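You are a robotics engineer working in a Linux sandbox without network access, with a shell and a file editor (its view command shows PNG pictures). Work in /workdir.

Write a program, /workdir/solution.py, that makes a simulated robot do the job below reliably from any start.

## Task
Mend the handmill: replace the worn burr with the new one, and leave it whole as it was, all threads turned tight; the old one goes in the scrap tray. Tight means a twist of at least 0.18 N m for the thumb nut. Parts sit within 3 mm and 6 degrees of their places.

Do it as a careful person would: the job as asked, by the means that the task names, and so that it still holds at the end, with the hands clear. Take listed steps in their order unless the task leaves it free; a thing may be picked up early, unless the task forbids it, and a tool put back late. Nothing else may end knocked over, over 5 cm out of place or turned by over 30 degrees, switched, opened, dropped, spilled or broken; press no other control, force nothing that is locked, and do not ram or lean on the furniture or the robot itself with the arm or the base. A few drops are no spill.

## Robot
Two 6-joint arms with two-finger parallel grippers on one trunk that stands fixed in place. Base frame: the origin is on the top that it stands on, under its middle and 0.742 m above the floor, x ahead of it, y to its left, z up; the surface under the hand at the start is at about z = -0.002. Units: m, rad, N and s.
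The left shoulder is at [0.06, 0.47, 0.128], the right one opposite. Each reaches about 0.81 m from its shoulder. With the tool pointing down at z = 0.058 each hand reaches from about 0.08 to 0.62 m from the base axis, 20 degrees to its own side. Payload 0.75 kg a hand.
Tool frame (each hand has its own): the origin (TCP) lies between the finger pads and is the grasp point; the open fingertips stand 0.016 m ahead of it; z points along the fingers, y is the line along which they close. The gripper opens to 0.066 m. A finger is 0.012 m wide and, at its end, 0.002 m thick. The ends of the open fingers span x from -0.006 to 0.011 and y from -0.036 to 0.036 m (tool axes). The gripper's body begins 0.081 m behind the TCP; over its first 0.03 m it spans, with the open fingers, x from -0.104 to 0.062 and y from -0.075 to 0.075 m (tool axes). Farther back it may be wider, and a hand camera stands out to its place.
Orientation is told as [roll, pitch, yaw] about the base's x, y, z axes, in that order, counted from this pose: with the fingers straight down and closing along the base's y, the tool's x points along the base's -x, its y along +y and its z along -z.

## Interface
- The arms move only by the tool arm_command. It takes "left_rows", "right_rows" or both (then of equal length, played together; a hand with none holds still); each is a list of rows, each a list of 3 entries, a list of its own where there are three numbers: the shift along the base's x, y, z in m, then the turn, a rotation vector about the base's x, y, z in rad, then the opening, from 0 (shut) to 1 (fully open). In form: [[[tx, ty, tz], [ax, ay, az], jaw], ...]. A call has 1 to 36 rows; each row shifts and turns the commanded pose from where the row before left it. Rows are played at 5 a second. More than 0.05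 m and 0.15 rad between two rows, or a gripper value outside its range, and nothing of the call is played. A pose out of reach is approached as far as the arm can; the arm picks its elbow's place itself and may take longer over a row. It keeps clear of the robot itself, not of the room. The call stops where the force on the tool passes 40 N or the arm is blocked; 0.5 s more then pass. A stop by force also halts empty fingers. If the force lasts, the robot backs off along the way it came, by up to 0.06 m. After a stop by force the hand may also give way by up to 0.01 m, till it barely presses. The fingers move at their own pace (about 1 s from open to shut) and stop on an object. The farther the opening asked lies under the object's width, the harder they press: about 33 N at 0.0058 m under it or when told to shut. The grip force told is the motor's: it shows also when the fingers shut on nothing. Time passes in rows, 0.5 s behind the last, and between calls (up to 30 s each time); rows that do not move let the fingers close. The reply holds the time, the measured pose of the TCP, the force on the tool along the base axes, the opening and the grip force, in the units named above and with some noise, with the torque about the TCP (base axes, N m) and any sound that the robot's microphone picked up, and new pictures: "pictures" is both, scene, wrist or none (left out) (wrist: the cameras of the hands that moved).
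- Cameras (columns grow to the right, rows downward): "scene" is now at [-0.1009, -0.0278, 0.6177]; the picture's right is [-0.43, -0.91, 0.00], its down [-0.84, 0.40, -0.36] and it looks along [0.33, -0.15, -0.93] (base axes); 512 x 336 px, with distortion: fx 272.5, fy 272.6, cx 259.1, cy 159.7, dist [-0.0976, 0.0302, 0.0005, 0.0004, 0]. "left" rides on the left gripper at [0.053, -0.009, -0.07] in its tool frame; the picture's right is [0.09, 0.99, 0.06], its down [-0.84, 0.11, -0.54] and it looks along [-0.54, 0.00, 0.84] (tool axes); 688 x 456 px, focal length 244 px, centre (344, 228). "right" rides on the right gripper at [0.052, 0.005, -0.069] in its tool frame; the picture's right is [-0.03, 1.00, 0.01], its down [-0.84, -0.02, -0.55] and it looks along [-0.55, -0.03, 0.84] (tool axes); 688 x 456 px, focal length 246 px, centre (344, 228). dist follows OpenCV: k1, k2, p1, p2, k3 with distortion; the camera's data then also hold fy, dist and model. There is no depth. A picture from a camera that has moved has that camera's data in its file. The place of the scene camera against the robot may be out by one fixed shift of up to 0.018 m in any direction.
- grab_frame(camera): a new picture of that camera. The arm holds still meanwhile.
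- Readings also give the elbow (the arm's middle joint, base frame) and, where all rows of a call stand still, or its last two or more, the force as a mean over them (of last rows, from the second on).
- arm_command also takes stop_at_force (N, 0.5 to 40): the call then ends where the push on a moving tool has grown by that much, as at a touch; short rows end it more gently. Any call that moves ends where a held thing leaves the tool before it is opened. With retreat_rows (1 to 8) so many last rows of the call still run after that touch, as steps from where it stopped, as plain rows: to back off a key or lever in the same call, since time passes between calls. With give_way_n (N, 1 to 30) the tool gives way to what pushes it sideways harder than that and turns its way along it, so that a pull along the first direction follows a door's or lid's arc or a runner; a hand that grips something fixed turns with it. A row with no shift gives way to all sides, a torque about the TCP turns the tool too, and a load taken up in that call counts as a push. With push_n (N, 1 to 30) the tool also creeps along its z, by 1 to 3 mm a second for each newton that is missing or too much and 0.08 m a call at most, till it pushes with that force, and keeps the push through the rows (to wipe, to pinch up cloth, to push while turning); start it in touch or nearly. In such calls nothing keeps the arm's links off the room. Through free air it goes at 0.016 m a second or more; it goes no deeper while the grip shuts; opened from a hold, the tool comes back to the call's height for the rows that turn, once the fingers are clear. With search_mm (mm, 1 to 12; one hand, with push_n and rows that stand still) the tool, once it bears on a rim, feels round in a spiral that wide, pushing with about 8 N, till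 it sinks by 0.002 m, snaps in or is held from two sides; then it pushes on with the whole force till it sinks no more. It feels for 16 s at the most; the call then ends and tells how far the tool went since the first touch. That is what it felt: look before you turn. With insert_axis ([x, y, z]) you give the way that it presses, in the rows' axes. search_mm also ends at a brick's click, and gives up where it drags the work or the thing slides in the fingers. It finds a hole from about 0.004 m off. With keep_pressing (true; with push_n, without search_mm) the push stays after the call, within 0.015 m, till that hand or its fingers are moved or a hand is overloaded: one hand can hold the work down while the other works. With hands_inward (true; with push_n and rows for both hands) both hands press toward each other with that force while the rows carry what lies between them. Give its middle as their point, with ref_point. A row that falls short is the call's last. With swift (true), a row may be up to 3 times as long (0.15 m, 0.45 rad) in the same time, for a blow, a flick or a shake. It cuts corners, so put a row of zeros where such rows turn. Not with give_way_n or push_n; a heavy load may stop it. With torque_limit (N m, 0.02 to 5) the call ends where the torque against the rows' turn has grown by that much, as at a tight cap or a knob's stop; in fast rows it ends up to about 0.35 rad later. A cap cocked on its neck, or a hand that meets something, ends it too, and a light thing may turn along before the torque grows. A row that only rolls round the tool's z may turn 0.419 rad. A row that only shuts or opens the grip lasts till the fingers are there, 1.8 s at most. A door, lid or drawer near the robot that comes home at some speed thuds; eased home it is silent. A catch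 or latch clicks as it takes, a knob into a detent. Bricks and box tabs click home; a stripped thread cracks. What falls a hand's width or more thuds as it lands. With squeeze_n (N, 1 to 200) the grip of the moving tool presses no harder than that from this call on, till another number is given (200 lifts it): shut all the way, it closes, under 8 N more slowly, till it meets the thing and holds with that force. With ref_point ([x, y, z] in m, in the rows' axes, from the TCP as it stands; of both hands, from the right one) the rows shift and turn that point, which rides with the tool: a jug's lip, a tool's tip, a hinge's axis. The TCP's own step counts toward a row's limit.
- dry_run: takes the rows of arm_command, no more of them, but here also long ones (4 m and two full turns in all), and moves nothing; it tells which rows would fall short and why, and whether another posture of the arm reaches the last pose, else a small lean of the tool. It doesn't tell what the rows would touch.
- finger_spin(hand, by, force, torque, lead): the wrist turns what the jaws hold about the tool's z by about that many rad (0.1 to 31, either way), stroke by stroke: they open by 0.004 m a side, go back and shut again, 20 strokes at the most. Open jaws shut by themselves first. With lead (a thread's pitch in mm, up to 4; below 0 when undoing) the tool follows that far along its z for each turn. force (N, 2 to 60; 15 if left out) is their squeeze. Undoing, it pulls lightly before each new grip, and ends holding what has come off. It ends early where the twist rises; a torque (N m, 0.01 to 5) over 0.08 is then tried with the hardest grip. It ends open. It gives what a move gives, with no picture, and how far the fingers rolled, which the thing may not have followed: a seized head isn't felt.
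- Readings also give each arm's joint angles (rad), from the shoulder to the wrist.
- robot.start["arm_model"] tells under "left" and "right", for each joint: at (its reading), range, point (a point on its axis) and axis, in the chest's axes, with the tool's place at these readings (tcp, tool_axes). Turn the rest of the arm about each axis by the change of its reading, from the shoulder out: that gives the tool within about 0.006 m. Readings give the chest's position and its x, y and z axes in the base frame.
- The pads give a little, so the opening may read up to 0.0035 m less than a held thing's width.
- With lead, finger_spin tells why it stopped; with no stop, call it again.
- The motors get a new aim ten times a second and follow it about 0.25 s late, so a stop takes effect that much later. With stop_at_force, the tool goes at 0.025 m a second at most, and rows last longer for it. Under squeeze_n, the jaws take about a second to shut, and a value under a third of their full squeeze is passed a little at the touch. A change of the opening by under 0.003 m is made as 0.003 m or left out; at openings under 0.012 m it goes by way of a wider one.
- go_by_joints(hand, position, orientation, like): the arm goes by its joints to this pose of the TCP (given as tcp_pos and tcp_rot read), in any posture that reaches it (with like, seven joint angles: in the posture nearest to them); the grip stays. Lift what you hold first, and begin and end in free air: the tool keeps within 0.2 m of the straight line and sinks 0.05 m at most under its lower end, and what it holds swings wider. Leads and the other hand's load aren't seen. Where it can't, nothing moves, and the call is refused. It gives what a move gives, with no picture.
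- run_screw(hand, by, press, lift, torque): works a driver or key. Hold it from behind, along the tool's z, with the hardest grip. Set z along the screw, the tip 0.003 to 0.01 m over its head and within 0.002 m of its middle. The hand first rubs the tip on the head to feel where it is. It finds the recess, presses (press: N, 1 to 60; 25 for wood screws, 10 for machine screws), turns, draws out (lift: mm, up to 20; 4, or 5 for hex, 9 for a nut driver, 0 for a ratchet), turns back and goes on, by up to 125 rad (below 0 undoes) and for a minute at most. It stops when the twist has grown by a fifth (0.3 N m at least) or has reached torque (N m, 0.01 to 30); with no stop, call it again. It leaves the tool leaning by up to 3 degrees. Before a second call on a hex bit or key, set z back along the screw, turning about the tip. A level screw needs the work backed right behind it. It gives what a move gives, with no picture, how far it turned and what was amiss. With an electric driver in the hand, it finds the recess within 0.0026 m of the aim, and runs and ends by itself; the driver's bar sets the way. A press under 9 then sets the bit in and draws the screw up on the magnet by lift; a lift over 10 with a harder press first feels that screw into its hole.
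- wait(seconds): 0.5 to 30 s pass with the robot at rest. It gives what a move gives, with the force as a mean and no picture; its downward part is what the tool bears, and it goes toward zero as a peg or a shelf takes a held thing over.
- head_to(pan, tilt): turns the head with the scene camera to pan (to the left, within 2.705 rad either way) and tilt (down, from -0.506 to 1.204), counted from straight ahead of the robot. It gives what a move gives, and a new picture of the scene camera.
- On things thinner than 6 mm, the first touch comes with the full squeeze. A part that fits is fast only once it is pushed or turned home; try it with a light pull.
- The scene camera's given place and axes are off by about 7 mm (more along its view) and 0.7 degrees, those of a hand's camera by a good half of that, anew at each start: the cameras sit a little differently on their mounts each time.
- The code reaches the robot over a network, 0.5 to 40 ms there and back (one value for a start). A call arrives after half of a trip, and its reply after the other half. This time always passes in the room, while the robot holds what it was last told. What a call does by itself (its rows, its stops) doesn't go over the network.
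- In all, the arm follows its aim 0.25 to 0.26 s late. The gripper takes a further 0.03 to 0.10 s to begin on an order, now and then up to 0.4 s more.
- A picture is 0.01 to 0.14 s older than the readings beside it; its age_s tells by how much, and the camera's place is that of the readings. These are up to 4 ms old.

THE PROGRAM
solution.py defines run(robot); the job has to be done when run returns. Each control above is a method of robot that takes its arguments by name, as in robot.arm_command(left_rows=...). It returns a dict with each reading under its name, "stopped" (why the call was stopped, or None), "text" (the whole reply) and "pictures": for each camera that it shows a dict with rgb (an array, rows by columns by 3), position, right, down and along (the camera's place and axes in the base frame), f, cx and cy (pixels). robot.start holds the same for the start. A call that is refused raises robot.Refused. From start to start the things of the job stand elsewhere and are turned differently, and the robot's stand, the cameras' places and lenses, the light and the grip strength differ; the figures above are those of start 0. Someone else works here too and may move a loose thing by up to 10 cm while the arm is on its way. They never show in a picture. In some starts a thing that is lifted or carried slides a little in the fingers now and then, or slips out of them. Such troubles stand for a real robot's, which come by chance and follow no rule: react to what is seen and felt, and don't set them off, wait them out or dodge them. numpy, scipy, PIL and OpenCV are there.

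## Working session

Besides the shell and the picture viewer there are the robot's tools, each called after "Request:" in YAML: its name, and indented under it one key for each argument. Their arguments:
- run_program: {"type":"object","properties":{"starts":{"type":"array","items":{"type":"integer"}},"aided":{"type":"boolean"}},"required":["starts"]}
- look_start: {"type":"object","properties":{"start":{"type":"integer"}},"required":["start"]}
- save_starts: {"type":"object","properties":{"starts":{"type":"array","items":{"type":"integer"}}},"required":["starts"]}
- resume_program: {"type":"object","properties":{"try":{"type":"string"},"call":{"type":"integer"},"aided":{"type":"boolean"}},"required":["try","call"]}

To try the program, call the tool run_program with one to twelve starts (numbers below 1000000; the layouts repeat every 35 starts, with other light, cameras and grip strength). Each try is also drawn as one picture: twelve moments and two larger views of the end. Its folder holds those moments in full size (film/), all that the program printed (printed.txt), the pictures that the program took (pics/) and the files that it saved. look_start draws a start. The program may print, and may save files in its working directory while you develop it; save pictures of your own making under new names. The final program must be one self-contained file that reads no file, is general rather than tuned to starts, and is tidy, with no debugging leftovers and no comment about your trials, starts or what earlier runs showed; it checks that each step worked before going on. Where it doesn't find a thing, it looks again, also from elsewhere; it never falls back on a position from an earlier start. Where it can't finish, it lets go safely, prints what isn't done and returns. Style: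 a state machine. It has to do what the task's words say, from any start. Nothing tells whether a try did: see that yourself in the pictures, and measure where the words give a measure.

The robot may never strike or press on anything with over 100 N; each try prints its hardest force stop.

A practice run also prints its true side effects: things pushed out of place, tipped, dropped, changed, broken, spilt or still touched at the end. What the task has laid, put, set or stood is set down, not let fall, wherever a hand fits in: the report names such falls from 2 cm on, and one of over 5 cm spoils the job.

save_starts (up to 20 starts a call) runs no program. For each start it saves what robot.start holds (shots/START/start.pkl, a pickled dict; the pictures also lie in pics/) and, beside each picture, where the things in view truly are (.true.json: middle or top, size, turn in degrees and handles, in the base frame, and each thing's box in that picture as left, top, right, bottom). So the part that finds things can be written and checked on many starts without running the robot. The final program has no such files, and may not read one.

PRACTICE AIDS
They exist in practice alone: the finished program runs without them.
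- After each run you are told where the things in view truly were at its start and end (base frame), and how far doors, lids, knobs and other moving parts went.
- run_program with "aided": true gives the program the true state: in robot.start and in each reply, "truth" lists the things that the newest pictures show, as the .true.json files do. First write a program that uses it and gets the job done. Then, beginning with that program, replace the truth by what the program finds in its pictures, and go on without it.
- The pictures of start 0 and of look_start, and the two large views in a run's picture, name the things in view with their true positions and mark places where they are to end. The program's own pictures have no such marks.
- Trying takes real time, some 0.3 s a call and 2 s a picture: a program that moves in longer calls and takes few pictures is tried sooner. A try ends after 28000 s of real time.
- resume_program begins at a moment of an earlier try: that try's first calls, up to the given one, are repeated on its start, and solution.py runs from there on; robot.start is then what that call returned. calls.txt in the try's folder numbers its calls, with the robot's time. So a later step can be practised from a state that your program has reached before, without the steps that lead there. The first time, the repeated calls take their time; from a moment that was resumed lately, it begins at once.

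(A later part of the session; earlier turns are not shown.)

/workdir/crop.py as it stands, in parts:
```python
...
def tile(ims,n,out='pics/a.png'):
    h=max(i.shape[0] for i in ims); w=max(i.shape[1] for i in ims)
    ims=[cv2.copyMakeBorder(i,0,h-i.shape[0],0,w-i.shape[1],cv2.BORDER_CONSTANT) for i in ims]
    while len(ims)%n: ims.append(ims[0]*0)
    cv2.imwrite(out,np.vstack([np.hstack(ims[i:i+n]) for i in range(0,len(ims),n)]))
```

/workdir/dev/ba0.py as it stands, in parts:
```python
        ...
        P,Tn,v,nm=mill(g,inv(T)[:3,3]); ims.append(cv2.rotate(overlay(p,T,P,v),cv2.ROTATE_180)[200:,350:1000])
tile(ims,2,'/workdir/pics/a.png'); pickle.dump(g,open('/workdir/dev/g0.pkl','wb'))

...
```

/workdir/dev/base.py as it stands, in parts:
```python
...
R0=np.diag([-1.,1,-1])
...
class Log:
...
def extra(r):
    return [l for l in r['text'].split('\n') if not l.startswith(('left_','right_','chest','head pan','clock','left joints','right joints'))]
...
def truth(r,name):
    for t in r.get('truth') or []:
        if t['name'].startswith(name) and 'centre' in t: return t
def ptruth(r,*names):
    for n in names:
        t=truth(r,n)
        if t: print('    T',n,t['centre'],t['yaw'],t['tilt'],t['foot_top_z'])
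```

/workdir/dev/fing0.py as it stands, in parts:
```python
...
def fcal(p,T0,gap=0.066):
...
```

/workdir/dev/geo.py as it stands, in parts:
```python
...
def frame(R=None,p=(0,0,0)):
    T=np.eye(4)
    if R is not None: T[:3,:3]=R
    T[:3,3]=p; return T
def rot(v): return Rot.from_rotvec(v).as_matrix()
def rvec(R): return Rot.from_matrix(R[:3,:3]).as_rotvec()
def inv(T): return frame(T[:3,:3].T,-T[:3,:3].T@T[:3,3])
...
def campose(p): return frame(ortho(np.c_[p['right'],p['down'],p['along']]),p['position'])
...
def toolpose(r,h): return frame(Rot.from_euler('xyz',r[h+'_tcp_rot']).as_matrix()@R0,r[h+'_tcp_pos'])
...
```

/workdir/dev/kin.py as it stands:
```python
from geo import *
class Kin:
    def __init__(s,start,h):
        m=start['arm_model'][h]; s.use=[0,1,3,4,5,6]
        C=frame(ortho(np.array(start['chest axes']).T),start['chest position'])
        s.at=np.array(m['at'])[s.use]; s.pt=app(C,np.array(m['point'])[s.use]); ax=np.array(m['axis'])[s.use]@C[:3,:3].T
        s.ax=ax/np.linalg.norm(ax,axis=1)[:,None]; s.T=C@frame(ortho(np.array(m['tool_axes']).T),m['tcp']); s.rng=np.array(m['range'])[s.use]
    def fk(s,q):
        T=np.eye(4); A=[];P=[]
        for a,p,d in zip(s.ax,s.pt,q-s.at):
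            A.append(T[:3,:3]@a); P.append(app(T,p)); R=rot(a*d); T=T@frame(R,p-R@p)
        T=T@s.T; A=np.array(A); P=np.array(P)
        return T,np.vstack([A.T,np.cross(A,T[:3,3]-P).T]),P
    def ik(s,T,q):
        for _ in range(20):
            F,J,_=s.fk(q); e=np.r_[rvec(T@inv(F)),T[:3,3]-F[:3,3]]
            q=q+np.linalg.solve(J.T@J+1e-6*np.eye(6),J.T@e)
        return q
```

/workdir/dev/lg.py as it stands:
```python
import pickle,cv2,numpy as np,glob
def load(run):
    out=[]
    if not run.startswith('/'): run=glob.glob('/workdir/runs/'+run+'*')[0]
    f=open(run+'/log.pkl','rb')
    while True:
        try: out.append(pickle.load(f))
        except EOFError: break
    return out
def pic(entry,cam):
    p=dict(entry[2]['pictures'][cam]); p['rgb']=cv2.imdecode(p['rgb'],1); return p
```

```bash
cd /workdir/dev; cat > crude.py <<'EOF'
import sys; sys.path.insert(0,'/workdir/dev')
from kin import *
from base import Log, truth, ptruth, extra
import pickle
def feats(K,q):
    F,J,P=K.fk(q); r=F[:3,3]-P[1]
    cols=[np.r_[e,np.cross(e,r)]*0.005 for e in np.eye(3)]+[np.r_[0,0,0,e]*0.003 for e in np.eye(3)]+list(J.T*0.03)+[J[:,j]*J[5,j]*0.03 for j in (1,2,3,4)]
    return np.array(cols).T
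def orient(yaw,tilt=0,roll=0): return rot([0,0,yaw])@rot([0,-tilt,0])@R0@rot([0,0,roll])
class A:
    def __init__(s,robot,h,th):
        s.r=robot; s.h=h; s.K=Kin(pickle.load(open('/workdir/shots/0/start.pkl','rb')),h); s.th=th; s.cmd=s.read(); s.jaw=robot.last[h+'_finger_gap']/0.066 if robot.last[h+'_grasp_force']<3 else 0.; s.jaw=min(s.jaw,1)
    def read(s): return toolpose(s.r.last,s.h)
    def q(s): return np.array(s.r.last[s.h+'_joint angles'])[s.K.use]
    def err(s,T): return feats(s.K,s.K.ik(T,s.q()))@s.th
    def true(s):
        T=s.read(); e=s.err(T); return frame(rot(e[:3])@T[:3,:3],T[:3,3]+e[3:])
    def aim(s,T):
        e=s.err(T); return frame(rot(-e[:3])@T[:3,:3],T[:3,3]-e[3:])
    def show(s,tag=''):
        r=s.r.last; T=s.true(); h=s.h
        print(s.r.n,tag,h[0],np.round(T[:3,3]*1e3,1),'m-c',np.round((s.read()-s.cmd)[:3,3]*1e3,1),'F',r[h+'_ft_force'],r[h+'_moment'],'gap',r[h+'_finger_gap'],r[h+'_grasp_force'],r['stopped'] or '',extra(r) or '')
    def send(s,C,step=0.03,hold=0,**kw):
        d=(C-s.cmd)[:3,3]; w=rvec(C@inv(s.cmd)); n=min(36-hold,int(max(np.linalg.norm(d)/step,np.linalg.norm(w)/0.12))+1)
        r=s.r.arm_command(**{s.h+'_rows':[[list(d/n),list(w/n),s.jaw]]*n+[[[0,0,0],[0,0,0],s.jaw]]*hold},**kw); s.cmd=C
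        return r
    def go(s,p,R=None,fine=0,jaw=None,tag=None,**kw):
        if jaw is not None: s.jaw=jaw
        if R is None: R=s.R
        s.R=R; s.p=np.array(p,float); T=s.aim(frame(R,p)); r=s.send(T,**kw)
        for i in range(fine):
            d=(T-s.read())[:3,3]; w=rvec(T@inv(s.read()))
            if np.linalg.norm(d)<0.0008 and np.linalg.norm(w)<0.006: break
            r=s.send(frame(rot(0.8*w)@s.cmd[:3,:3],s.cmd[:3,3]+0.8*d))
        if tag or r['stopped'] or extra(r): s.show(tag)
        return r
    def line(s,d,n,tag=None,**kw):
        for i in range(n):
            s.p=s.p+np.array(d)/n; T=s.aim(frame(s.R,s.p)); e=(T-s.read())[:3,3]-np.array(d)/n; w=rvec(T@inv(s.read()))
            r=s.send(frame(rot(0.6*w)@s.cmd[:3,:3],s.cmd[:3,3]+np.array(d)/n+0.6*e),step=0.008,**kw)
            if r['stopped'] or extra(r): s.show('line')
        if tag: s.show(tag)
    def grip(s,jaw,tag='grip',**kw):
        s.jaw=jaw; r=s.send(s.cmd,hold=1,**kw); s.show(tag); return r
    def pic(s,*names,cam=None):
        r=s.r.grab_frame(camera=cam or s.h); print(s.r.n,'pic',cam or s.h); ptruth(r,*names); return r
def arms(robot):
    robot=Log(robot); th=pickle.load(open('/workdir/dev/th0.pkl','rb'))
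    return robot,A(robot,'left',th['left']),A(robot,'right',th['right'])
if __name__=='__main__':
    from fing0 import *
    L=load('004'); st=L[0][2]; M=frame(rot([0,0,np.radians(-94)]),[.205,.031,-.002]); V=pickle.load(open('v004.pkl','rb'))
    CT={h:fcal(pic(L[0],h),inv(campose(pic(L[0],h)))@toolpose(st,h)) for h in ('left','right')}
    for sc in (1,0.98,0.97,0.99):
      out={}
      for hh in ('left','right'):
        X=[];Y=[]; W=np.array([1/0.002]*3+[1/0.0004]*3)
        for i,h,T in V:
            if h!=hh or i==6: continue
            T=T.copy(); T[:3,3]*=sc
            K=Kin(st,h); r=L[i][2]; Tt=M@inv(T)@CT[h]; Tr=toolpose(r,h); q=K.ik(Tr,np.array(r[h+'_joint angles'])[K.use])
            X.append(feats(K,q)*W[:,None]); Y.append(np.r_[rvec(Tt@inv(Tr)),(Tt-Tr)[:3,3]]*W)
        X=np.vstack(X);Y=np.concatenate(Y); th=np.linalg.solve(X.T@X+np.eye(X.shape[1]),X.T@Y); print(sc,hh,np.round(th,2),np.std(Y-X@th)); out[hh]=th
    pickle.dump(out,open('th0.pkl','wb'))
EOF
python3 crude.py; cat > ../solution.py <<'EOF'
import sys; sys.path.insert(0,'/workdir/dev')
from crude import *
def run(robot):
    robot,L,R=arms(robot)
    m=np.array([.205,.031,0])
    R.go([0.27,-0.1,0.3],orient(2.0,0.4)); R.go([0.275,-0.06,0.19],orient(2.3,0.7))
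    L.go([0.2,0.3,0.35],orient(-1.25))
    Rn=orient(-1.25); off=-Rn[:,0]*0.0
    L.go(m+off+[0,0,0.225],Rn,fine=6,tag='above',jaw=0.7)
    L.line([0,0,-0.031],4,'down'); L.line([0,0,0],3,'down'); L.pic('thumb'); R.pic()
    L.grip(0); L.pic('thumb'); R.pic()
    for k in range(5):
        r=robot.finger_spin(hand='left',by=-6.28,force=20,lead=-1.25); L.show('spin'); R.pic('thumb','crank')
        if r['left_grasp_force']>3: break
EOF
```

```text
1 left [-0.85  0.35 -0.01  1.51  0.62  1.07  0.07 -0.23  0.    0.04  0.08 -0.75 -0.43 -1.44 -1.1   0.25] 0.6699732228315758
1 right [ 1.01  1.46  0.02  0.04 -1.44  1.28  0.09  0.7  -0.54 -0.41  0.46 -0.83  0.76 -0.35 -1.7  -1.21] 1.0599369970247894
0.98 left [ 1.51  1.1  -0.01  1.86 -0.33 -0.87  0.07 -0.5   0.97  0.05  0.11 -0.75  0.11  1.37  1.26 -0.84] 0.7273237225491248
0.98 right [-1.49  2.24  0.    0.19  0.53 -0.75  0.   -0.25  0.01 -0.41  0.57 -0.91  0.29  0.3   0.29  0.7 ] 1.064910716689293
0.97 left [ 2.7   1.47 -0.01  2.04 -0.8  -1.84  0.07 -0.64  1.46  0.05  0.12 -0.75  0.38  2.77  2.45 -1.39] 1.0371182838845634
0.97 right [-2.74  2.63 -0.01  0.27  1.52 -1.77 -0.04 -0.73  0.28 -0.41  0.63 -0.96  0.05  0.62  1.28  1.65] 1.4162300778829566
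0.99 left [ 0.33  0.72 -0.01  1.68  0.15  0.1   0.07 -0.37  0.49  0.04  0.09 -0.75 -0.16 -0.04  0.08 -0.3 ] 0.565758834572865
0.99 right [-0.24  1.85  0.01  0.11 -0.46  0.26  0.05  0.22 -0.26 -0.41  0.52 -0.87  0.52 -0.03 -0.7  -0.26] 0.9164902814034156
```

Request:
run_program:
  starts: [0]
  aided: true

```text
start 0: the program ran to its end; ended at 346 s after 32 calls; force stops 0; side effects: the hand isn't clear of quern crank; picture: runs/006_start0/film.png
truly, at the start (base frame, m): new burr middle [0.119, -0.178, 0.005], turned -20.0 degrees; runner with its shaft middle [0.205, 0.031, 0.129], turned -94.0 degrees; brass hopper middle [0.205, 0.031, 0.11], turned -94.0 degrees; crank middle [0.203, -0.01, 0.18], turned -94.0 degrees; thumb nut middle [0.205, 0.031, 0.181], turned -42.0 degrees; scrap tray top [0.039, -0.295, 0.002], turned -98.0 degrees; leaflet middle [0.471, 0.281, 0.127], turned -105.0 degrees; sealed herb jar middle [0.525, -0.231, 0.072], turned -132.0 degrees; sealed herb jar middle [0.537, -0.362, 0.072], turned -65.0 degrees; scrap tray middle [0.039, -0.295, 0.009], turned -98.0 degrees
truly, at the end (base frame, m): new burr middle [0.119, -0.178, 0.005], turned -20.0 degrees; runner with its shaft middle [0.205, 0.032, 0.129], turned 113.0 degrees; brass hopper middle [0.204, 0.031, 0.11], turned -90.0 degrees; crank middle [0.188, 0.069, 0.179], turned 113.0 degrees; thumb nut middle [0.205, 0.031, 0.182], turned 97.0 degrees; scrap tray top [0.039, -0.295, 0.002], turned -98.0 degrees; sealed herb jar middle [0.525, -0.231, 0.072], turned -132.0 degrees; leaflet middle [0.471, 0.281, 0.127], turned -105.0 degrees; scrap tray middle [0.039, -0.295, 0.009], turned -98.0 degrees; sealed herb jar middle [0.537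, -0.362, 0.072], turned -65.0 degrees
10 above l [202.2  31.2 223.2] m-c [-12.7  -6.3 -12.1] F [-1.2, -4.4, 0.1] [-0.04, -0.33, -0.34] gap 0.0461 0.1  
14 down l [212.6  35.6 197.8] m-c [-5.9 -2.5  0.2] F [-1.7, -1.5, 2.6] [0.03, 0.0, -0.09] gap 0.0463 0.4  
17 down l [208.5  33.8 190.7] m-c [ 2.2  2.6 -3.6] F [-1.3, 4.6, -1.3] [-0.05, -0.06, 0.0] gap 0.0461 0.1  
18 pic left
    T thumb [0.205, 0.031, 0.181] -42.0 0 [0.173, 0.189]
19 pic right
20 grip l [204.8  31.9 190.7] m-c [-1.5  0.7 -3.6] F [0.0, 2.3, 1.2] [-0.07, 0.12, 0.02] gap 0.0278 33.2  
21 pic left
    T thumb [0.205, 0.031, 0.181] -42.0 0 [0.173, 0.189]
22 pic right
23 spin l [205.8  27.9 163.5] m-c [ -0.4  -3.5 -30.8] F [1.1, -2.6, 1.4] [0.05, 0.07, 0.03] gap 0.066 0.0  ['fingers rolled: -4.782', 'strokes: 4']
24 pic right
    T thumb [0.205, 0.031, 0.182] 109.0 0 [0.174, 0.189]
    T crank [0.232, 0.064, 0.179] 50.0 5 [0.152, 0.206]
25 spin l [204.7  30.8 156.9] m-c [ -1.4  -0.6 -37.4] F [1.0, -3.5, 0.5] [-0.07, 0.0, -0.06] gap 0.0658 0.1  ['fingers rolled: -1.623', 'strokes: 2']
26 pic right
    T thumb [0.205, 0.031, 0.182] 109.0 0 [0.174, 0.189]
    T crank [0.218, 0.07, 0.179] 71.0 5 [0.152, 0.206]
27 spin l [205.   30.9 154.9] m-c [ -1.1  -0.5 -39.4] F [-1.5, 3.1, -1.0] [-0.1, -0.04, 0.0] gap 0.066 0.0  ['fingers rolled: -2.112', 'strokes: 2']
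28 pic right
    T thumb [0.205, 0.031, 0.182] 105.0 0 [0.174, 0.189]
    T crank [0.195, 0.071, 0.179] 104.0 5 [0.152, 0.206]
29 spin l [205.3  30.  168.6] m-c [ -0.8  -1.3 -25.7] F [-2.0, 6.1, -1.6] [-0.06, 0.0, 0.02] gap 0.0655 0.0 the force on the tool changed by as much as was asked; the commanded pose is now the measured one ['stopped: the force on the tool changed by as much as was asked; the commanded pose is now the measured one', 'fingers rolled: -1.466', 'strokes: 2']
30 pic right
    T thumb [0.205, 0.031, 0.182] 100.0 0 [0.174, 0.189]
    T crank [0.194, 0.07, 0.179] 106.0 5 [0.152, 0.207]
31 spin l [203.6  30.4 165.4] m-c [ -2.5  -0.9 -28.9] F [0.6, 1.0, -0.2] [-0.03, -0.1, -0.06] gap 0.066 0.1  ['fingers rolled: -0.593', 'strokes: 3']
32 pic right
    T thumb [0.205, 0.031, 0.182] 97.0 0 [0.174, 0.189]
    T crank [0.188, 0.069, 0.179] 113.0 5 [0.152, 0.206]
```

```bash
cd /workdir; cat > v.py <<'EOF'
import sys; sys.path.insert(0,'/workdir/dev')
from lg import *; from crop import tile
# usage: v.py run cols zoom x0,y0,x1,y1 idx[cam]...
L=load(sys.argv[1]); n=int(sys.argv[2]); k=float(sys.argv[3]); x0,y0,x1,y1=map(int,sys.argv[4].split(',')); ims=[]
for a in sys.argv[5:]:
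    c={'l':'left','r':'right','s':'scene'}.get(a[-1]); i=int(a.rstrip('lrs'))
    c=c or list(L[i][2]['pictures'])[0]
    im=pic(L[i],c)['rgb'][:,:,::-1]
    if c!='scene': im=cv2.rotate(im,cv2.ROTATE_180)[y0:y1,x0:x1]
    im=cv2.resize((255*(im/255)**0.8).astype(np.uint8),None,fx=k,fy=k,interpolation=cv2.INTER_CUBIC); cv2.putText(im,a,(3,14),0,0.5,(0,255,255)); ims.append(im)
tile(ims,n,'/workdir/pics/a.png')
EOF
python3 v.py 006 3 1.6 200,100,500,360 18 19 21 22 24 26; sed -n 18,32p runs/006_start0/calls.txt
```

```text
18 20.7 s grab_frame
19 20.7 s grab_frame
20 22.0 s arm_command
21 22.0 s grab_frame
22 22.1 s grab_frame
23 96.1 s finger_spin
24 96.1 s grab_frame
25 170.2 s finger_spin
26 170.2 s grab_frame
27 235.1 s finger_spin
28 235.1 s grab_frame
29 281.0 s finger_spin
30 281.0 s grab_frame
31 345.9 s finger_spin
32 346.0 s grab_frame
```

View /workdir/pics/a.png

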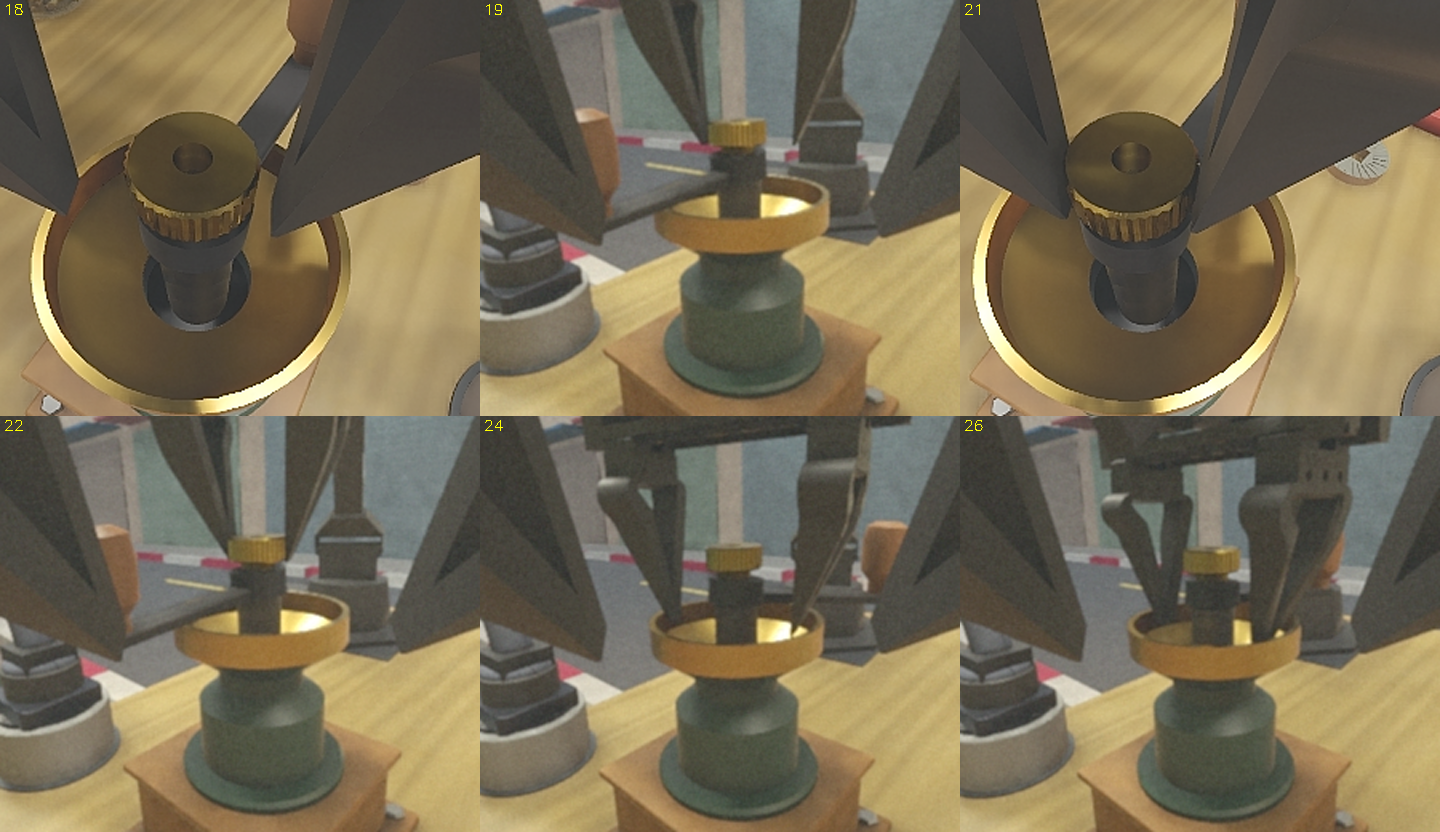

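```bash
cd /workdir; cat >> dev/crude.py <<'EOF'
def jshow(L,tag=''):
    r=L.r.last; qm=L.K.ik(L.read(),L.q()); qc=L.K.ik(L.cmd,L.q())
    print(L.r.n,tag,r['clock'],'p',np.round(L.read()[:3,3]*1e3,1),'m-c',np.round((L.read()-L.cmd)[:3,3]*1e3,1),np.round(rvec(L.read()@inv(L.cmd))*1e3).astype(int),'q',np.round(qm*1e3).astype(int)[:5],'F',r[L.h+'_ft_force'])
EOF
cat > solution.py <<'EOF'
import sys; sys.path.insert(0,'/workdir/dev')
from crude import *
def run(robot):
    robot,L,R=arms(robot)
    L.go([0.2,0.3,0.35],orient(-1.25))
    L.go([.205,.031,0.235],orient(-1.25)); jshow(L,'go')
    for i in range(3): robot.wait(seconds=1); jshow(L,'wait')
    for i in range(3): L.send(L.cmd); jshow(L,'zero')
    L.send(L.cmd,hold=10); jshow(L,'zero10')
    for ax,d in ((2,-.01),(2,.01),(0,.005),(0,-.005),(1,.005),(1,-.005)):
        L.send(frame(None,np.eye(3)[ax]*d)@L.cmd); jshow(L,f'step {ax} {d}')
        for i in range(2): L.send(L.cmd); jshow(L,'zero')
        robot.wait(seconds=3); jshow(L,'wait3')
    for ax,d in ((2,-.02),(2,.02),(2,-.02)):
        L.send(frame(None,np.eye(3)[ax]*d)@L.cmd,step=0.001); jshow(L,f'slow {ax} {d}')
        robot.wait(seconds=3); jshow(L,'wait3')
EOF
python3 -c "
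import sys; sys.path.insert(0,'dev')
from kin import *; from lg import *
L=load('006'); st=L[0][2]; h='left'; C=toolpose(st,h)
for i,(n,kw,r) in enumerate(L[:21]):
    if h+'_rows' in kw:
        for d,w,j in kw[h+'_rows']: C=frame(rot(w)@C[:3,:3],C[:3,3]+d)
        T=toolpose(r,h); print(i,r['clock'],np.round(C[:3,3]*1e3,1),np.round(T[:3,3]*1e3,1),np.round(np.array(w)*1e3),np.round(rvec(T@inv(C))*1e3))
"
```

```text
3 8.0 [197.2 297.3 352.4] [196.9 299.6 350.6] [  -1.   -2. -111.] [-1.  7. 12.]
4 10.5 [201.9  27.5 226.4] [205.3  32.9 226.6] [-0.  0. -0.] [ 3. -2. 17.]
5 11.2 [199.3  23.2 226.2] [198.7  25.8 222. ] [ -2.   2. -14.] [9. 2. 7.]
6 12.1 [201.9  24.5 229.7] [198.2  24.9 225. ] [-6. -3.  5.] [13.  5. -7.]
7 12.8 [204.8  26.6 230.8] [198.9  23.2 224.2] [-5. -3. 13.] [  8.   5. -20.]
8 13.5 [207.3  30.1 232.5] [199.   24.2 223.5] [ 4. -0. 13.] [  8.   7. -28.]
9 14.3 [209.6  32.7 234.8] [199.2  25.9 224. ] [ 1. -1.  9.] [ 12.  10. -35.]
10 15.0 [211.8  34.  236.7] [199.1  27.7 224.6] [-3. -3.  8.] [ 20.  12. -40.]
11 15.7 [213.6  33.8 230. ] [199.8  26.6 222.1] [-6. -1.  4.] [ 13.   6. -41.]
12 16.7 [214.9  34.3 220.2] [201.1  26.9 216. ] [1. 1. 1.] [  1.   2. -36.]
13 17.6 [215.5  34.5 209.4] [201.9  27.4 207.4] [ 4.  2. -1.] [ -9.   0. -35.]
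14 18.5 [215.6  34.4 199.1] [209.7  31.9 199.3] [ 5.  1. -1.] [ -9.   4. -14.]
15 19.2 [211.1  31.7 196.8] [209.8  31.5 197. ] [  3.  -1. -13.] [-5.  6. -0.]
16 19.9 [206.5  29.1 195.8] [207.3  30.  195.7] [ -1.  -2. -13.] [-3. -2.  6.]
17 20.7 [203.4  27.4 195.7] [205.6  30.  192.1] [-2.  5. -9.] [10.  1. 12.]
20 22.0 [203.4  27.4 195.7] [201.9  28.1 192.1] [0. 0. 0.] [5. 3. 5.]
```

Request:
run_program:
  starts: [0]

```text
start 0: the program ran to its end; ended at 73 s after 39 calls; force stops 0; side effects: none; picture: runs/007_start0/film.png
truly, at the start (base frame, m): new burr middle [0.119, -0.178, 0.005], turned -20.0 degrees; runner with its shaft middle [0.205, 0.031, 0.129], turned -94.0 degrees; brass hopper middle [0.205, 0.031, 0.11], turned -94.0 degrees; crank middle [0.203, -0.01, 0.18], turned -94.0 degrees; thumb nut middle [0.205, 0.031, 0.181], turned -42.0 degrees; scrap tray top [0.039, -0.295, 0.002], turned -98.0 degrees; leaflet middle [0.471, 0.281, 0.127], turned -105.0 degrees; sealed herb jar middle [0.525, -0.231, 0.072], turned -132.0 degrees; sealed herb jar middle [0.537, -0.362, 0.072], turned -65.0 degrees; scrap tray middle [0.039, -0.295, 0.009], turned -98.0 degrees
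truly, at the end (base frame, m): new burr middle [0.119, -0.178, 0.005], turned -20.0 degrees; runner with its shaft middle [0.205, 0.031, 0.129], turned -94.0 degrees; brass hopper middle [0.205, 0.031, 0.11], turned -94.0 degrees; crank middle [0.203, -0.01, 0.18], turned -94.0 degrees; thumb nut middle [0.205, 0.031, 0.181], turned -42.0 degrees; scrap tray top [0.039, -0.295, 0.002], turned -98.0 degrees; sealed herb jar middle [0.525, -0.231, 0.072], turned -132.0 degrees; leaflet middle [0.471, 0.281, 0.127], turned -105.0 degrees; sealed herb jar middle [0.537, -0.362, 0.072], turned -65.0 degrees; scrap tray middle [0.039, -0.295, 0.009], turned -98.0 degrees
5 1728] F [-2.4, 6.5, -3.4]
19 zero 27.6 p [203.5  27.2 231.3] m-c [-3.4 -0.4 -5. ] [8 2 1] q [1259  388 1022   -5 1728] F [-3.0, 7.5, -2.7]
20 zero 28.4 p [203.5  27.2 231.3] m-c [-3.4 -0.4 -5. ] [8 2 1] q [1259  388 1022   -5 1728] F [-2.7, 6.3, -2.4]
21 wait3 31.9 p [203.5  27.2 231.3] m-c [-3.4 -0.4 -5. ] [8 2 1] q [1259  388 1022   -5 1728] F [-1.8, 6.4, -3.5]
22 step 0 -0.005 32.6 p [203.3  27.1 231.3] m-c [ 1.4 -0.5 -5. ] [8 2 3] q [1260  389 1022   -5 1728] F [0.6, -0.9, 1.0]
23 zero 33.3 p [202.8  26.9 231.3] m-c [ 0.9 -0.7 -5. ] [8 2 3] q [1261  389 1021   -5 1728] F [1.0, -0.6, 0.6]
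24 zero 34.0 p [202.8  26.9 231.3] m-c [ 0.9 -0.7 -5. ] [8 2 3] q [1261  389 1021   -5 1728] F [1.8, -0.9, 0.9]
25 wait3 37.5 p [202.8  26.9 231.3] m-c [ 0.9 -0.7 -5. ] [8 2 3] q [1261  389 1021   -5 1728] F [0.3, -1.5, -0.1]
26 step 1 0.005 38.3 p [202.2  29.2 224.6] m-c [  0.3  -3.4 -11.7] [20  6  3] q [1260  385 1049   -5 1717] F [2.9, -7.4, 3.4]
27 zero 39.0 p [202.1  29.5 224.6] m-c [  0.2  -3.1 -11.7] [20  6  3] q [1260  384 1051   -5 1716] F [2.7, -8.1, 2.5]
28 zero 39.7 p [202.1  29.5 224.6] m-c [  0.2  -3.1 -11.7] [20  6  3] q [1260  384 1051   -5 1716] F [2.6, -7.6, 2.5]
29 wait3 43.2 p [202.1  29.5 224.6] m-c [  0.2  -3.1 -11.7] [20  6  3] q [1260  384 1051   -5 1716] F [2.9, -8.4, 2.7]
30 step 1 -0.005 44.0 p [202.3  28.8 228.7] m-c [ 0.4  1.2 -7.6] [13  4  3] q [1261  384 1038   -5 1723] F [-1.5, 6.2, -3.7]
31 zero 44.7 p [202.2  28.9 228.9] m-c [ 0.3  1.3 -7.4] [13  4  3] q [1261  383 1038   -5 1723] F [-1.5, 6.2, -2.8]
32 zero 45.4 p [202.2  28.9 228.9] m-c [ 0.3  1.3 -7.4] [13  4  3] q [1261  383 1038   -5 1723] F [-1.3, 5.6, -2.8]
33 wait3 48.9 p [202.2  28.9 228.9] m-c [ 0.3  1.3 -7.4] [13  4  3] q [1261  383 1038   -5 1723] F [-0.9, 5.9, -2.6]
34 slow 2 -0.02 53.4 p [203.3  26.1 209.2] m-c [ 1.4 -1.5 -7.1] [11  3  2] q [1260  384 1102   -5 1656] F [1.4, -5.0, 1.7]
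35 wait3 57.0 p [203.3  26.  209.2] m-c [ 1.4 -1.6 -7.1] [11  3  2] q [1260  385 1102   -5 1656] F [1.9, -6.0, 2.1]
36 slow 2 0.02 61.5 p [202.4  28.4 230.5] m-c [ 0.5  0.8 -5.8] [11  3  3] q [1261  385 1030   -5 1728] F [-1.5, 6.3, -2.5]
37 wait3 65.0 p [202.4  28.4 230.5] m-c [ 0.5  0.8 -5.8] [11  3  3] q [1261  385 1030   -5 1728] F [-2.7, 5.9, -3.9]
38 slow 2 -0.02 69.5 p [203.   26.3 207.6] m-c [ 1.1 -1.3 -8.7] [14  4  2] q [1261  385 1106   -5 1654] F [2.6, -6.4, 2.3]
39 wait3 73.0 p [203.   26.3 207.6] m-c [ 1.1 -1.3 -8.7] [14  4  2] q [1261  385 1106   -5 1654] F [1.2, -5.6, 2.7]
```

```bash
cd /workdir; head -22 runs/007_start0/printed.txt
```

```text
2 go 5.4 p [202.1  30.3 231.2] m-c [ 0.2  2.7 -5.1] [9 2 1] q [1260  374 1044   -5 1721] F [-2.1, 6.5, -2.8]
3 wait 6.9 p [202.4  29.5 230.7] m-c [ 0.5  1.9 -5.6] [9 2 1] q [1260  378 1040   -5 1721] F [-2.8, 7.1, -4.0]
4 wait 8.4 p [202.4  29.5 230.7] m-c [ 0.5  1.9 -5.6] [9 2 1] q [1260  378 1040   -5 1721] F [-2.2, 6.4, -3.7]
5 wait 9.9 p [202.4  29.5 230.7] m-c [ 0.5  1.9 -5.6] [9 2 1] q [1260  378 1040   -5 1721] F [-2.0, 6.7, -3.3]
6 zero 10.7 p [202.4  29.5 230.7] m-c [ 0.5  1.9 -5.6] [9 2 1] q [1260  378 1040   -5 1721] F [-0.8, 7.0, -2.7]
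7 zero 11.4 p [202.4  29.5 230.7] m-c [ 0.5  1.9 -5.6] [9 2 1] q [1260  378 1040   -5 1721] F [-1.5, 6.4, -3.0]
8 zero 12.1 p [202.4  29.5 230.7] m-c [ 0.5  1.9 -5.6] [9 2 1] q [1260  378 1040   -5 1721] F [-2.3, 6.9, -3.4]
9 zero10 14.8 p [202.4  29.5 230.7] m-c [ 0.5  1.9 -5.6] [9 2 1] q [1260  378 1040   -5 1721] F [-1.5, 7.1, -3.8]
10 step 2 -0.01 15.6 p [203.   27.  222.1] m-c [ 1.1 -0.6 -4.2] [3 0 3] q [1261  379 1068   -5 1687] F [1.7, -2.5, 2.4]
11 zero 16.3 p [203.   26.9 221.8] m-c [ 1.1 -0.7 -4.5] [3 0 3] q [1261  379 1069   -5 1686] F [0.7, -2.3, 1.9]
12 zero 17.0 p [203.   26.9 221.8] m-c [ 1.1 -0.7 -4.5] [3 0 3] q [1261  379 1069   -5 1686] F [0.4, -2.3, 2.8]
13 wait3 20.5 p [203.   26.9 221.8] m-c [ 1.1 -0.7 -4.5] [3 0 3] q [1261  379 1069   -5 1686] F [0.8, -2.5, 2.6]
14 step 2 0.01 21.2 p [202.3  29.3 229.9] m-c [ 0.4  1.7 -6.4] [8 2 3] q [1260  377 1044   -5 1717] F [-1.6, 6.2, -3.5]
15 zero 22.0 p [202.3  29.3 230.2] m-c [ 0.4  1.7 -6.1] [8 2 3] q [1260  377 1043   -5 1718] F [-1.9, 7.2, -2.8]
16 zero 22.7 p [202.3  29.3 230.2] m-c [ 0.4  1.7 -6.1] [8 2 3] q [1260  377 1043   -5 1718] F [-3.0, 6.0, -3.7]
17 wait3 26.2 p [202.3  29.3 230.2] m-c [ 0.4  1.7 -6.1] [8 2 3] q [1260  377 1043   -5 1718] F [-1.7, 7.4, -4.2]
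18 step 0 0.005 26.9 p [203.3  27.3 231.2] m-c [-3.6 -0.3 -5.1] [8 2 1] q [1260  388 1023   -5 1728] F [-2.4, 6.5, -3.4]
19 zero 27.6 p [203.5  27.2 231.3] m-c [-3.4 -0.4 -5. ] [8 2 1] q [1259  388 1022   -5 1728] F [-3.0, 7.5, -2.7]
20 zero 28.4 p [203.5  27.2 231.3] m-c [-3.4 -0.4 -5. ] [8 2 1] q [1259  388 1022   -5 1728] F [-2.7, 6.3, -2.4]
21 wait3 31.9 p [203.5  27.2 231.3] m-c [-3.4 -0.4 -5. ] [8 2 1] q [1259  388 1022   -5 1728] F [-1.8, 6.4, -3.5]
22 step 0 -0.005 32.6 p [203.3  27.1 231.3] m-c [ 1.4 -0.5 -5. ] [8 2 3] q [1260  389 1022   -5 1728] F [0.6, -0.9, 1.0]
23 zero 33.3 p [202.8  26.9 231.3] m-c [ 0.9 -0.7 -5. ] [8 2 3] q [1261  389 1021   -5 1728] F [1.0, -0.6, 0.6]
```

```bash
cd /workdir; cat >> dev/crude.py <<'EOF'
def roll(L,ang,dz=0,**kw):
    n=int(abs(ang)/0.4)+1; z=L.cmd[:3,2]; w=z*ang/n
    r=L.r.arm_command(**{L.h+'_rows':[[[0,0,dz/n],list(w),L.jaw]]*n},**kw); L.cmd=frame(rot(w*n)@L.cmd[:3,:3],L.cmd[:3,3]+[0,0,dz]); L.R=L.R@rot([0,0,ang]); L.p=L.p+[0,0,dz]
    if r['stopped']: L.cmd=L.read()
    L.show(f'roll q6={L.q()[5]}'); return r
EOF
cat > solution.py <<'EOF'
import sys; sys.path.insert(0,'/workdir/dev')
from crude import *
def run(robot):
    robot,L,R=arms(robot)
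    m=np.array([.205,.031,0])
    R.go([0.27,-0.15,0.3],orient(2.0,0.4)); R.go([0.29,-0.12,0.17],orient(2.1,1.0))
    L.go([0.2,0.3,0.35],orient(-1.25))
    Rn=orient(-1.25)
    L.go(m+[0,0,0.225],Rn,fine=6,tag='above',jaw=0.65)
    L.line([0,0,-0.031],4,'down'); L.line([0,0,0],3,'down'); L.pic('thumb')
    roll(L,2.6)
    for k in range(6):
        L.grip(0); R.pic('thumb'); roll(L,-5.2); R.pic('thumb','crank')
        L.send(frame(None,[0,0,0.008])@L.cmd); L.show('pull'); r=R.pic('thumb')
        if truth(r,'thumb')['centre'][2]>0.1875: break
        L.send(frame(None,[0,0,-0.007])@L.cmd); L.show('back')
        L.grip(0.62); roll(L,5.2)
    L.line([0,0,0.02],2); R.pic('thumb','crank'); roll(L,2.6); L.pic()
EOF
```

```text
(no output)
```

Request:
run_program:
  starts: [0]
  aided: true

```text
start 0: the program ran to its end; ended at 89 s after 78 calls; force stops 0; side effects: the hand isn't clear of quern nut; picture: runs/008_start0/film.png
truly, at the start (base frame, m): new burr middle [0.119, -0.178, 0.005], turned -20.0 degrees; runner with its shaft middle [0.205, 0.031, 0.129], turned -94.0 degrees; brass hopper middle [0.205, 0.031, 0.11], turned -94.0 degrees; crank middle [0.203, -0.01, 0.18], turned -94.0 degrees; thumb nut middle [0.205, 0.031, 0.181], turned -42.0 degrees; scrap tray top [0.039, -0.295, 0.002], turned -98.0 degrees; leaflet middle [0.471, 0.281, 0.127], turned -105.0 degrees; sealed herb jar middle [0.525, -0.231, 0.072], turned -132.0 degrees; sealed herb jar middle [0.537, -0.362, 0.072], turned -65.0 degrees; scrap tray middle [0.039, -0.295, 0.009], turned -98.0 degrees
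truly, at the end (base frame, m): new burr middle [0.119, -0.178, 0.005], turned -20.0 degrees; runner with its shaft middle [0.205, 0.031, 0.129], turned -94.0 degrees; brass hopper middle [0.205, 0.031, 0.11], turned -94.0 degrees; crank middle [0.202, -0.01, 0.179], turned -94.0 degrees; thumb nut middle [0.205, 0.031, 0.187], turned -61.0 degrees; scrap tray top [0.039, -0.295, 0.002], turned -98.0 degrees; sealed herb jar middle [0.525, -0.231, 0.072], turned -132.0 degrees; scrap tray middle [0.039, -0.295, 0.009], turned -98.0 degrees; sealed herb jar middle [0.537, -0.362, 0.072], turned -65.0 degrees; leaflet middle [0.471, 0.281, 0.127], turned -105.0 degrees
2.9  
54 grip l [205.2  31.1 205.4] m-c [-1.7 -1.2 -4.4] F [0.7, -2.5, 1.3] [0.03, 0.02, 0.03] gap 0.041 0.1  
55 roll q6=-2.559 l [204.9  33.4 205.2] m-c [-2.   1.  -4.6] F [-0.6, 1.3, -0.8] [0.04, 0.04, 0.01] gap 0.041 0.2  
56 grip l [203.9  32.1 205.5] m-c [-3.  -0.3 -4.3] F [-1.0, 1.8, 0.1] [-0.06, 0.07, -0.03] gap 0.0271 33.0  
57 pic right
    T thumb [0.205, 0.031, 0.185] 62.0 0 [0.177, 0.193]
58 roll q6=2.627 l [205.1  32.4 206.2] m-c [-1.8 -0.  -3.6] F [0.6, 2.5, 3.6] [0.01, 0.07, -0.08] gap 0.0271 32.8  
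59 pic right
    T thumb [0.205, 0.031, 0.186] -1.0 0 [0.178, 0.194]
    T crank [0.202, -0.01, 0.179] -94.0 7 [0.15, 0.207]
60 pull l [205.1  32.2 206.3] m-c [ -1.8  -0.1 -11.5] F [-0.7, 4.2, -9.8] [-0.16, -0.16, -0.13] gap 0.0271 32.6  
61 pic right
    T thumb [0.205, 0.031, 0.186] 0.0 0 [0.178, 0.194]
62 back l [205.2  32.1 206.2] m-c [-1.7 -0.2 -4.6] F [1.3, -3.3, 6.1] [0.16, 0.02, -0.06] gap 0.0271 32.6  
63 grip l [205.4  31.7 206.1] m-c [-1.5 -0.6 -4.7] F [-0.1, -2.0, 1.6] [0.07, 0.01, -0.05] gap 0.0413 0.0  
64 roll q6=-2.557 l [204.7  33.3 205.8] m-c [-2.2  1.  -5. ] F [-1.4, 5.3, -1.5] [0.03, 0.02, 0.04] gap 0.0413 0.0  
65 grip l [203.3  32.4 205.9] m-c [-3.6 -0.  -4.9] F [-1.5, 4.3, 0.2] [-0.13, 0.05, 0.05] gap 0.0274 32.8  
66 pic right
    T thumb [0.205, 0.031, 0.186] 0.0 0 [0.178, 0.194]
67 roll q6=2.63 l [205.3  33.  206.9] m-c [-1.6  0.6 -3.9] F [-1.7, 5.5, 0.4] [-0.11, -0.02, -0.08] gap 0.0274 33.3  
68 pic right
    T thumb [0.205, 0.031, 0.187] -62.0 0 [0.179, 0.195]
    T crank [0.202, -0.01, 0.179] -94.0 7 [0.15, 0.207]
69 pull l [205.3  32.7 207. ] m-c [ -1.6   0.4 -11.9] F [-1.0, 4.8, -7.6] [-0.1, -0.15, -0.05] gap 0.0274 32.6  
70 pic right
    T thumb [0.205, 0.031, 0.187] -61.0 0 [0.179, 0.195]
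71 back l [205.4  32.7 207. ] m-c [-1.5  0.4 -4.9] F [1.0, -2.5, 7.1] [0.17, 0.03, -0.11] gap 0.0274 32.6  
72 grip l [205.3  30.9 206.8] m-c [-1.6 -1.4 -5. ] F [0.3, -3.8, 1.6] [0.08, -0.1, -0.03] gap 0.0413 0.1  
73 roll q6=-2.552 l [205.   33.2 206.7] m-c [-1.9  0.9 -5.1] F [-1.6, 7.1, -3.1] [-0.09, 0.0, 0.05] gap 0.0413 0.0  
76 pic right
    T thumb [0.205, 0.031, 0.187] -61.0 0 [0.179, 0.195]
    T crank [0.202, -0.01, 0.179] -94.0 7 [0.15, 0.207]
77 roll q6=-3.051 l [206.   31.5 214.3] m-c [-0.5  1.  -8.1] F [0.0, 2.8, -1.7] [0.06, 0.04, 0.05] gap 0.0413 0.0  ['left hand out of reach, approached as far as the arm can: row 2 (row 2: joint 6 at its end (1 is at the shoulder); short by 0.001 m and 0.244 rad)']
78 pic left
```

```bash
cd /workdir; head -48 runs/008_start0/printed.txt | grep -v "pic\|crank" | cut -c1-140
```

```text
10 above l [203.6  30.1 221.7] m-c [ -0.3  -3.1 -11.5] F [2.4, -7.7, 2.2] [0.01, -0.05, 0.05] gap 0.043 0.1  
14 down l [204.8  32.  193.6] m-c [ -1.6  -2.3 -11.4] F [2.9, -7.0, 1.5] [0.04, 0.04, -0.05] gap 0.043 0.0  
17 down l [205.6  33.2 195.7] m-c [ -1.2   0.7 -10.1] F [-1.3, 3.1, -3.1] [-0.06, 0.04, -0.01] gap 0.043 0.1  
    T thumb [0.205, 0.031, 0.181] -42.0 0 [0.173, 0.189]
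19 roll q6=-2.557 l [205.5  33.6 201.1] m-c [-1.4  1.2 -4.7] F [-1.4, 6.8, -2.6] [-0.03, -0.02, 0.05] gap 0.043 0.1  
20 grip l [203.6  32.2 201.3] m-c [-3.3 -0.2 -4.5] F [-1.5, 4.2, -0.3] [-0.15, 0.04, -0.03] gap 0.0276 33.2  
    T thumb [0.205, 0.031, 0.181] -43.0 0 [0.173, 0.189]
22 roll q6=2.63 l [205.2  32.8 202.2] m-c [-1.7  0.4 -3.6] F [-1.4, 4.5, 0.4] [0.01, 0.15, -0.1] gap 0.0276 33.0  
    T thumb [0.205, 0.031, 0.182] -106.0 0 [0.174, 0.19]
24 pull l [205.3  32.6 202.3] m-c [ -1.6   0.2 -11.6] F [-2.1, 5.3, -8.8] [-0.12, -0.17, -0.06] gap 0.0276 33.1  
    T thumb [0.205, 0.031, 0.182] -105.0 0 [0.174, 0.19]
26 back l [205.3  32.6 202.2] m-c [-1.6  0.2 -4.6] F [1.3, -3.2, 7.4] [0.18, 0.2, -0.04] gap 0.0276 33.2  
27 grip l [205.8  31.8 201.8] m-c [-1.1 -0.6 -5. ] F [-0.2, -0.3, 0.5] [-0.03, 0.03, -0.06] gap 0.0408 0.0  
28 roll q6=-2.557 l [204.4  33.7 202.3] m-c [-2.5  1.3 -4.5] F [-1.4, 5.7, -1.6] [-0.05, -0.05, 0.06] gap 0.0408 0.1  
29 grip l [203.2  32.3 202.4] m-c [-3.7 -0.1 -4.4] F [-3.7, 4.0, 0.4] [-0.04, 0.03, 0.0] gap 0.0276 33.0  
    T thumb [0.205, 0.031, 0.182] -106.0 0 [0.174, 0.19]
31 roll q6=2.627 l [205.5  33.  203.1] m-c [-1.4  0.6 -3.7] F [-0.4, 2.7, 1.8] [0.04, 0.16, -0.08] gap 0.0276 32.6  
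    T thumb [0.205, 0.031, 0.183] -169.0 0 [0.175, 0.191]
33 pull l [205.4  32.7 203.3] m-c [ -1.5   0.4 -11.6] F [-2.6, 6.2, -9.4] [-0.19, -0.26, -0.01] gap 0.0276 33.0  
    T thumb [0.205, 0.031, 0.183] -169.0 0 [0.175, 0.191]
35 back l [205.4  32.8 203.3] m-c [-1.5  0.4 -4.6] F [0.6, -1.6, 7.4] [0.24, 0.05, -0.03] gap 0.0276 33.7  
36 grip l [205.2  31.2 201.9] m-c [-1.7 -1.2 -5.9] F [1.5, -4.0, 2.0] [0.02, 0.04, -0.02] gap 0.0406 0.1  
37 roll q6=-2.553 l [205.2  33.7 203.2] m-c [-1.7  1.3 -4.6] F [-1.9, 6.1, -2.3] [-0.01, -0.02, 0.01] gap 0.0406 0.0  
38 grip l [203.5  32.2 203.4] m-c [-3.4 -0.2 -4.4] F [-2.2, 1.7, -0.8] [-0.09, 0.06, 0.05] gap 0.0274 33.4  
    T thumb [0.205, 0.031, 0.183] -171.0 0 [0.175, 0.191]
40 roll q6=2.627 l [205.2  32.8 204.1] m-c [-1.7  0.4 -3.7] F [-1.1, 4.3, 0.5] [0.02, 0.13, -0.1] gap 0.0271 32.3  
    T thumb [0.205, 0.031, 0.184] 125.0 0 [0.176, 0.192]
42 pull l [205.3  32.6 204.2] m-c [ -1.6   0.2 -11.6] F [-2.8, 4.8, -9.5] [-0.2, -0.2, -0.03] gap 0.0271 32.8  
    T thumb [0.205, 0.031, 0.184] 125.0 0 [0.176, 0.192]
44 back l [205.3  32.6 204.2] m-c [-1.6  0.2 -4.6] F [0.2, -3.3, 6.5] [0.22, 0.07, -0.05] gap 0.0271 33.1  
45 grip l [205.4  31.8 204. ] m-c [-1.5 -0.6 -4.8] F [1.6, -2.3, 1.8] [0.06, 0.03, -0.01] gap 0.0413 0.1  
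46 roll q6=-2.555 l [205.9  32.9 204.4] m-c [-1.   0.5 -4.4] F [-0.2, 1.5, 0.3] [0.06, 0.04, 0.05] gap 0.0413 0.0  
47 grip l [204.8  31.2 204.3] m-c [-2.1 -1.2 -4.5] F [-0.5, 0.3, 0.1] [-0.06, 0.07, 0.05] gap 0.0269 33.3  
    T thumb [0.205, 0.031, 0.184] 125.0 0 [0.176, 0.192]
```

```bash
cd /workdir; cat > solution.py <<'EOF'
import sys; sys.path.insert(0,'/workdir/dev')
from crude import *
def run(robot):
    robot,L,R=arms(robot)
    m=np.array([.205,.031,0])
    def survey():
        for yaw,tilt,dist,z in [(-1.25,0,0.19,0.14),(-1.25,0.55,0.16,0.14),(-1.7,0.8,0.17,0.13),(-0.8,0.3,0.17,0.14)]:
            Rm=orient(yaw,tilt); p=m+[0,0,z]-Rm@np.array([-0.4,0,0.92])*dist-Rm@np.array([0.052,0,-0.07]); L.go(p,Rm,jaw=1); L.pic()
    def park(name,xy,z):
        L.go([*xy,L.p[2]]); L.go([*xy,z+0.02],fine=3); L.pic(name); L.line([0,0,-0.02],5,'set'); L.pic(name); L.grip(min(1,robot.last['left_finger_gap']/0.066+0.25)); L.line([0,0,0.05],2); L.pic(name); L.go([*xy,0.26])
    R.go([0.27,-0.15,0.3],orient(2.0,0.4)); R.go([0.29,-0.12,0.17],orient(2.1,1.0))
    L.go([0.2,0.3,0.35],orient(-1.25))
    Rn=orient(-1.25,0,2.6)
    L.go(m+[0,0,0.225],Rn,fine=6,tag='above',jaw=0.65)
    L.line([0,0,-0.029],4); L.line([0,0,0],3,'down')
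    show=L.show; L.show=lambda *a:None
    for k in range(12):
        L.grip(0); roll(L,-5.2,0.001)
        L.send(frame(None,[0,0,0.008])@L.cmd); show('pull'); r=R.pic('thumb')
        if robot.last['left_ft_force'][2]>-5: break
        L.send(frame(None,[0,0,-0.008])@L.cmd)
        L.grip(0.62); roll(L,5.2)
    L.show=show
    L.line([0,0,0.02],2); R.pic('thumb','crank'); roll(L,2.6); L.pic()
    park('thumb',(0.30,0.15),0.019)
    survey()
    Rc=orient(np.radians(-94),0.2)
    L.go(m+[0,0,0.22],Rc,fine=4,jaw=0.65); L.line([0,0,-0.046],5); L.line([0,0,0],2,'crank'); L.pic('crank'); L.grip(0); L.pic('crank'); R.pic()
    L.line([0,0,0.04],5,'up'); L.pic('crank'); R.pic(); robot.wait(seconds=20); L.pic('crank')
    park('crank',(0.10,0.22),0.016)
    survey()
    u=np.array([np.cos(-1.25),np.sin(-1.25),0])
    Rh=orient(-1.25,0,1.57)
    L.go(m-0.0445*u+[0,0,0.22],Rh,fine=4,jaw=0.3); L.line([0,0,-0.063],6); L.line([0,0,0],2,'hopper'); L.pic('brass'); L.grip(0); L.pic('brass'); R.pic()
    L.line([0,0,0.06],5,'up'); L.pic('brass'); R.pic(); L.line([0,0,0.07],5,'up'); L.pic('brass'); R.pic(); robot.wait(seconds=20); L.pic('brass')
    park('brass',(0.22,0.27),0.086)
    survey()
    Rr=orient(-1.25,0.5)
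    L.go(m+[0,0,0.21],Rr,fine=4,jaw=0.65); L.line([0,0,-0.062],6); L.line([0,0,0],2,'runner'); L.pic('runner'); L.grip(0); L.pic('runner'); R.pic()
    L.line([0,0,0.06],6,'up'); L.pic('runner'); R.pic(); L.line([0,0,0.055],6,'up'); L.pic('runner'); R.pic(); robot.wait(seconds=20); L.pic('runner','worn')
    park('runner',(0.33,0.05),0.059)
    survey()
    Rr=orient(-1.25,0.8)
    L.go(m-0.008*Rr[:,2]+[0,0,0.21],Rr,fine=4,jaw=1); L.line([0,0,-0.126],10); L.line([0,0,0],2,'burr'); L.pic('worn'); L.grip(0); L.pic('worn'); R.pic()
    L.line([0,0,0.06],6,'up'); L.pic('worn'); R.pic(); L.line([0,0,0.06],6,'up'); L.pic('worn'); R.pic()
    park('worn',(0.08,0.12),0.014)
    survey()
EOF
```

```text
(no output)
```

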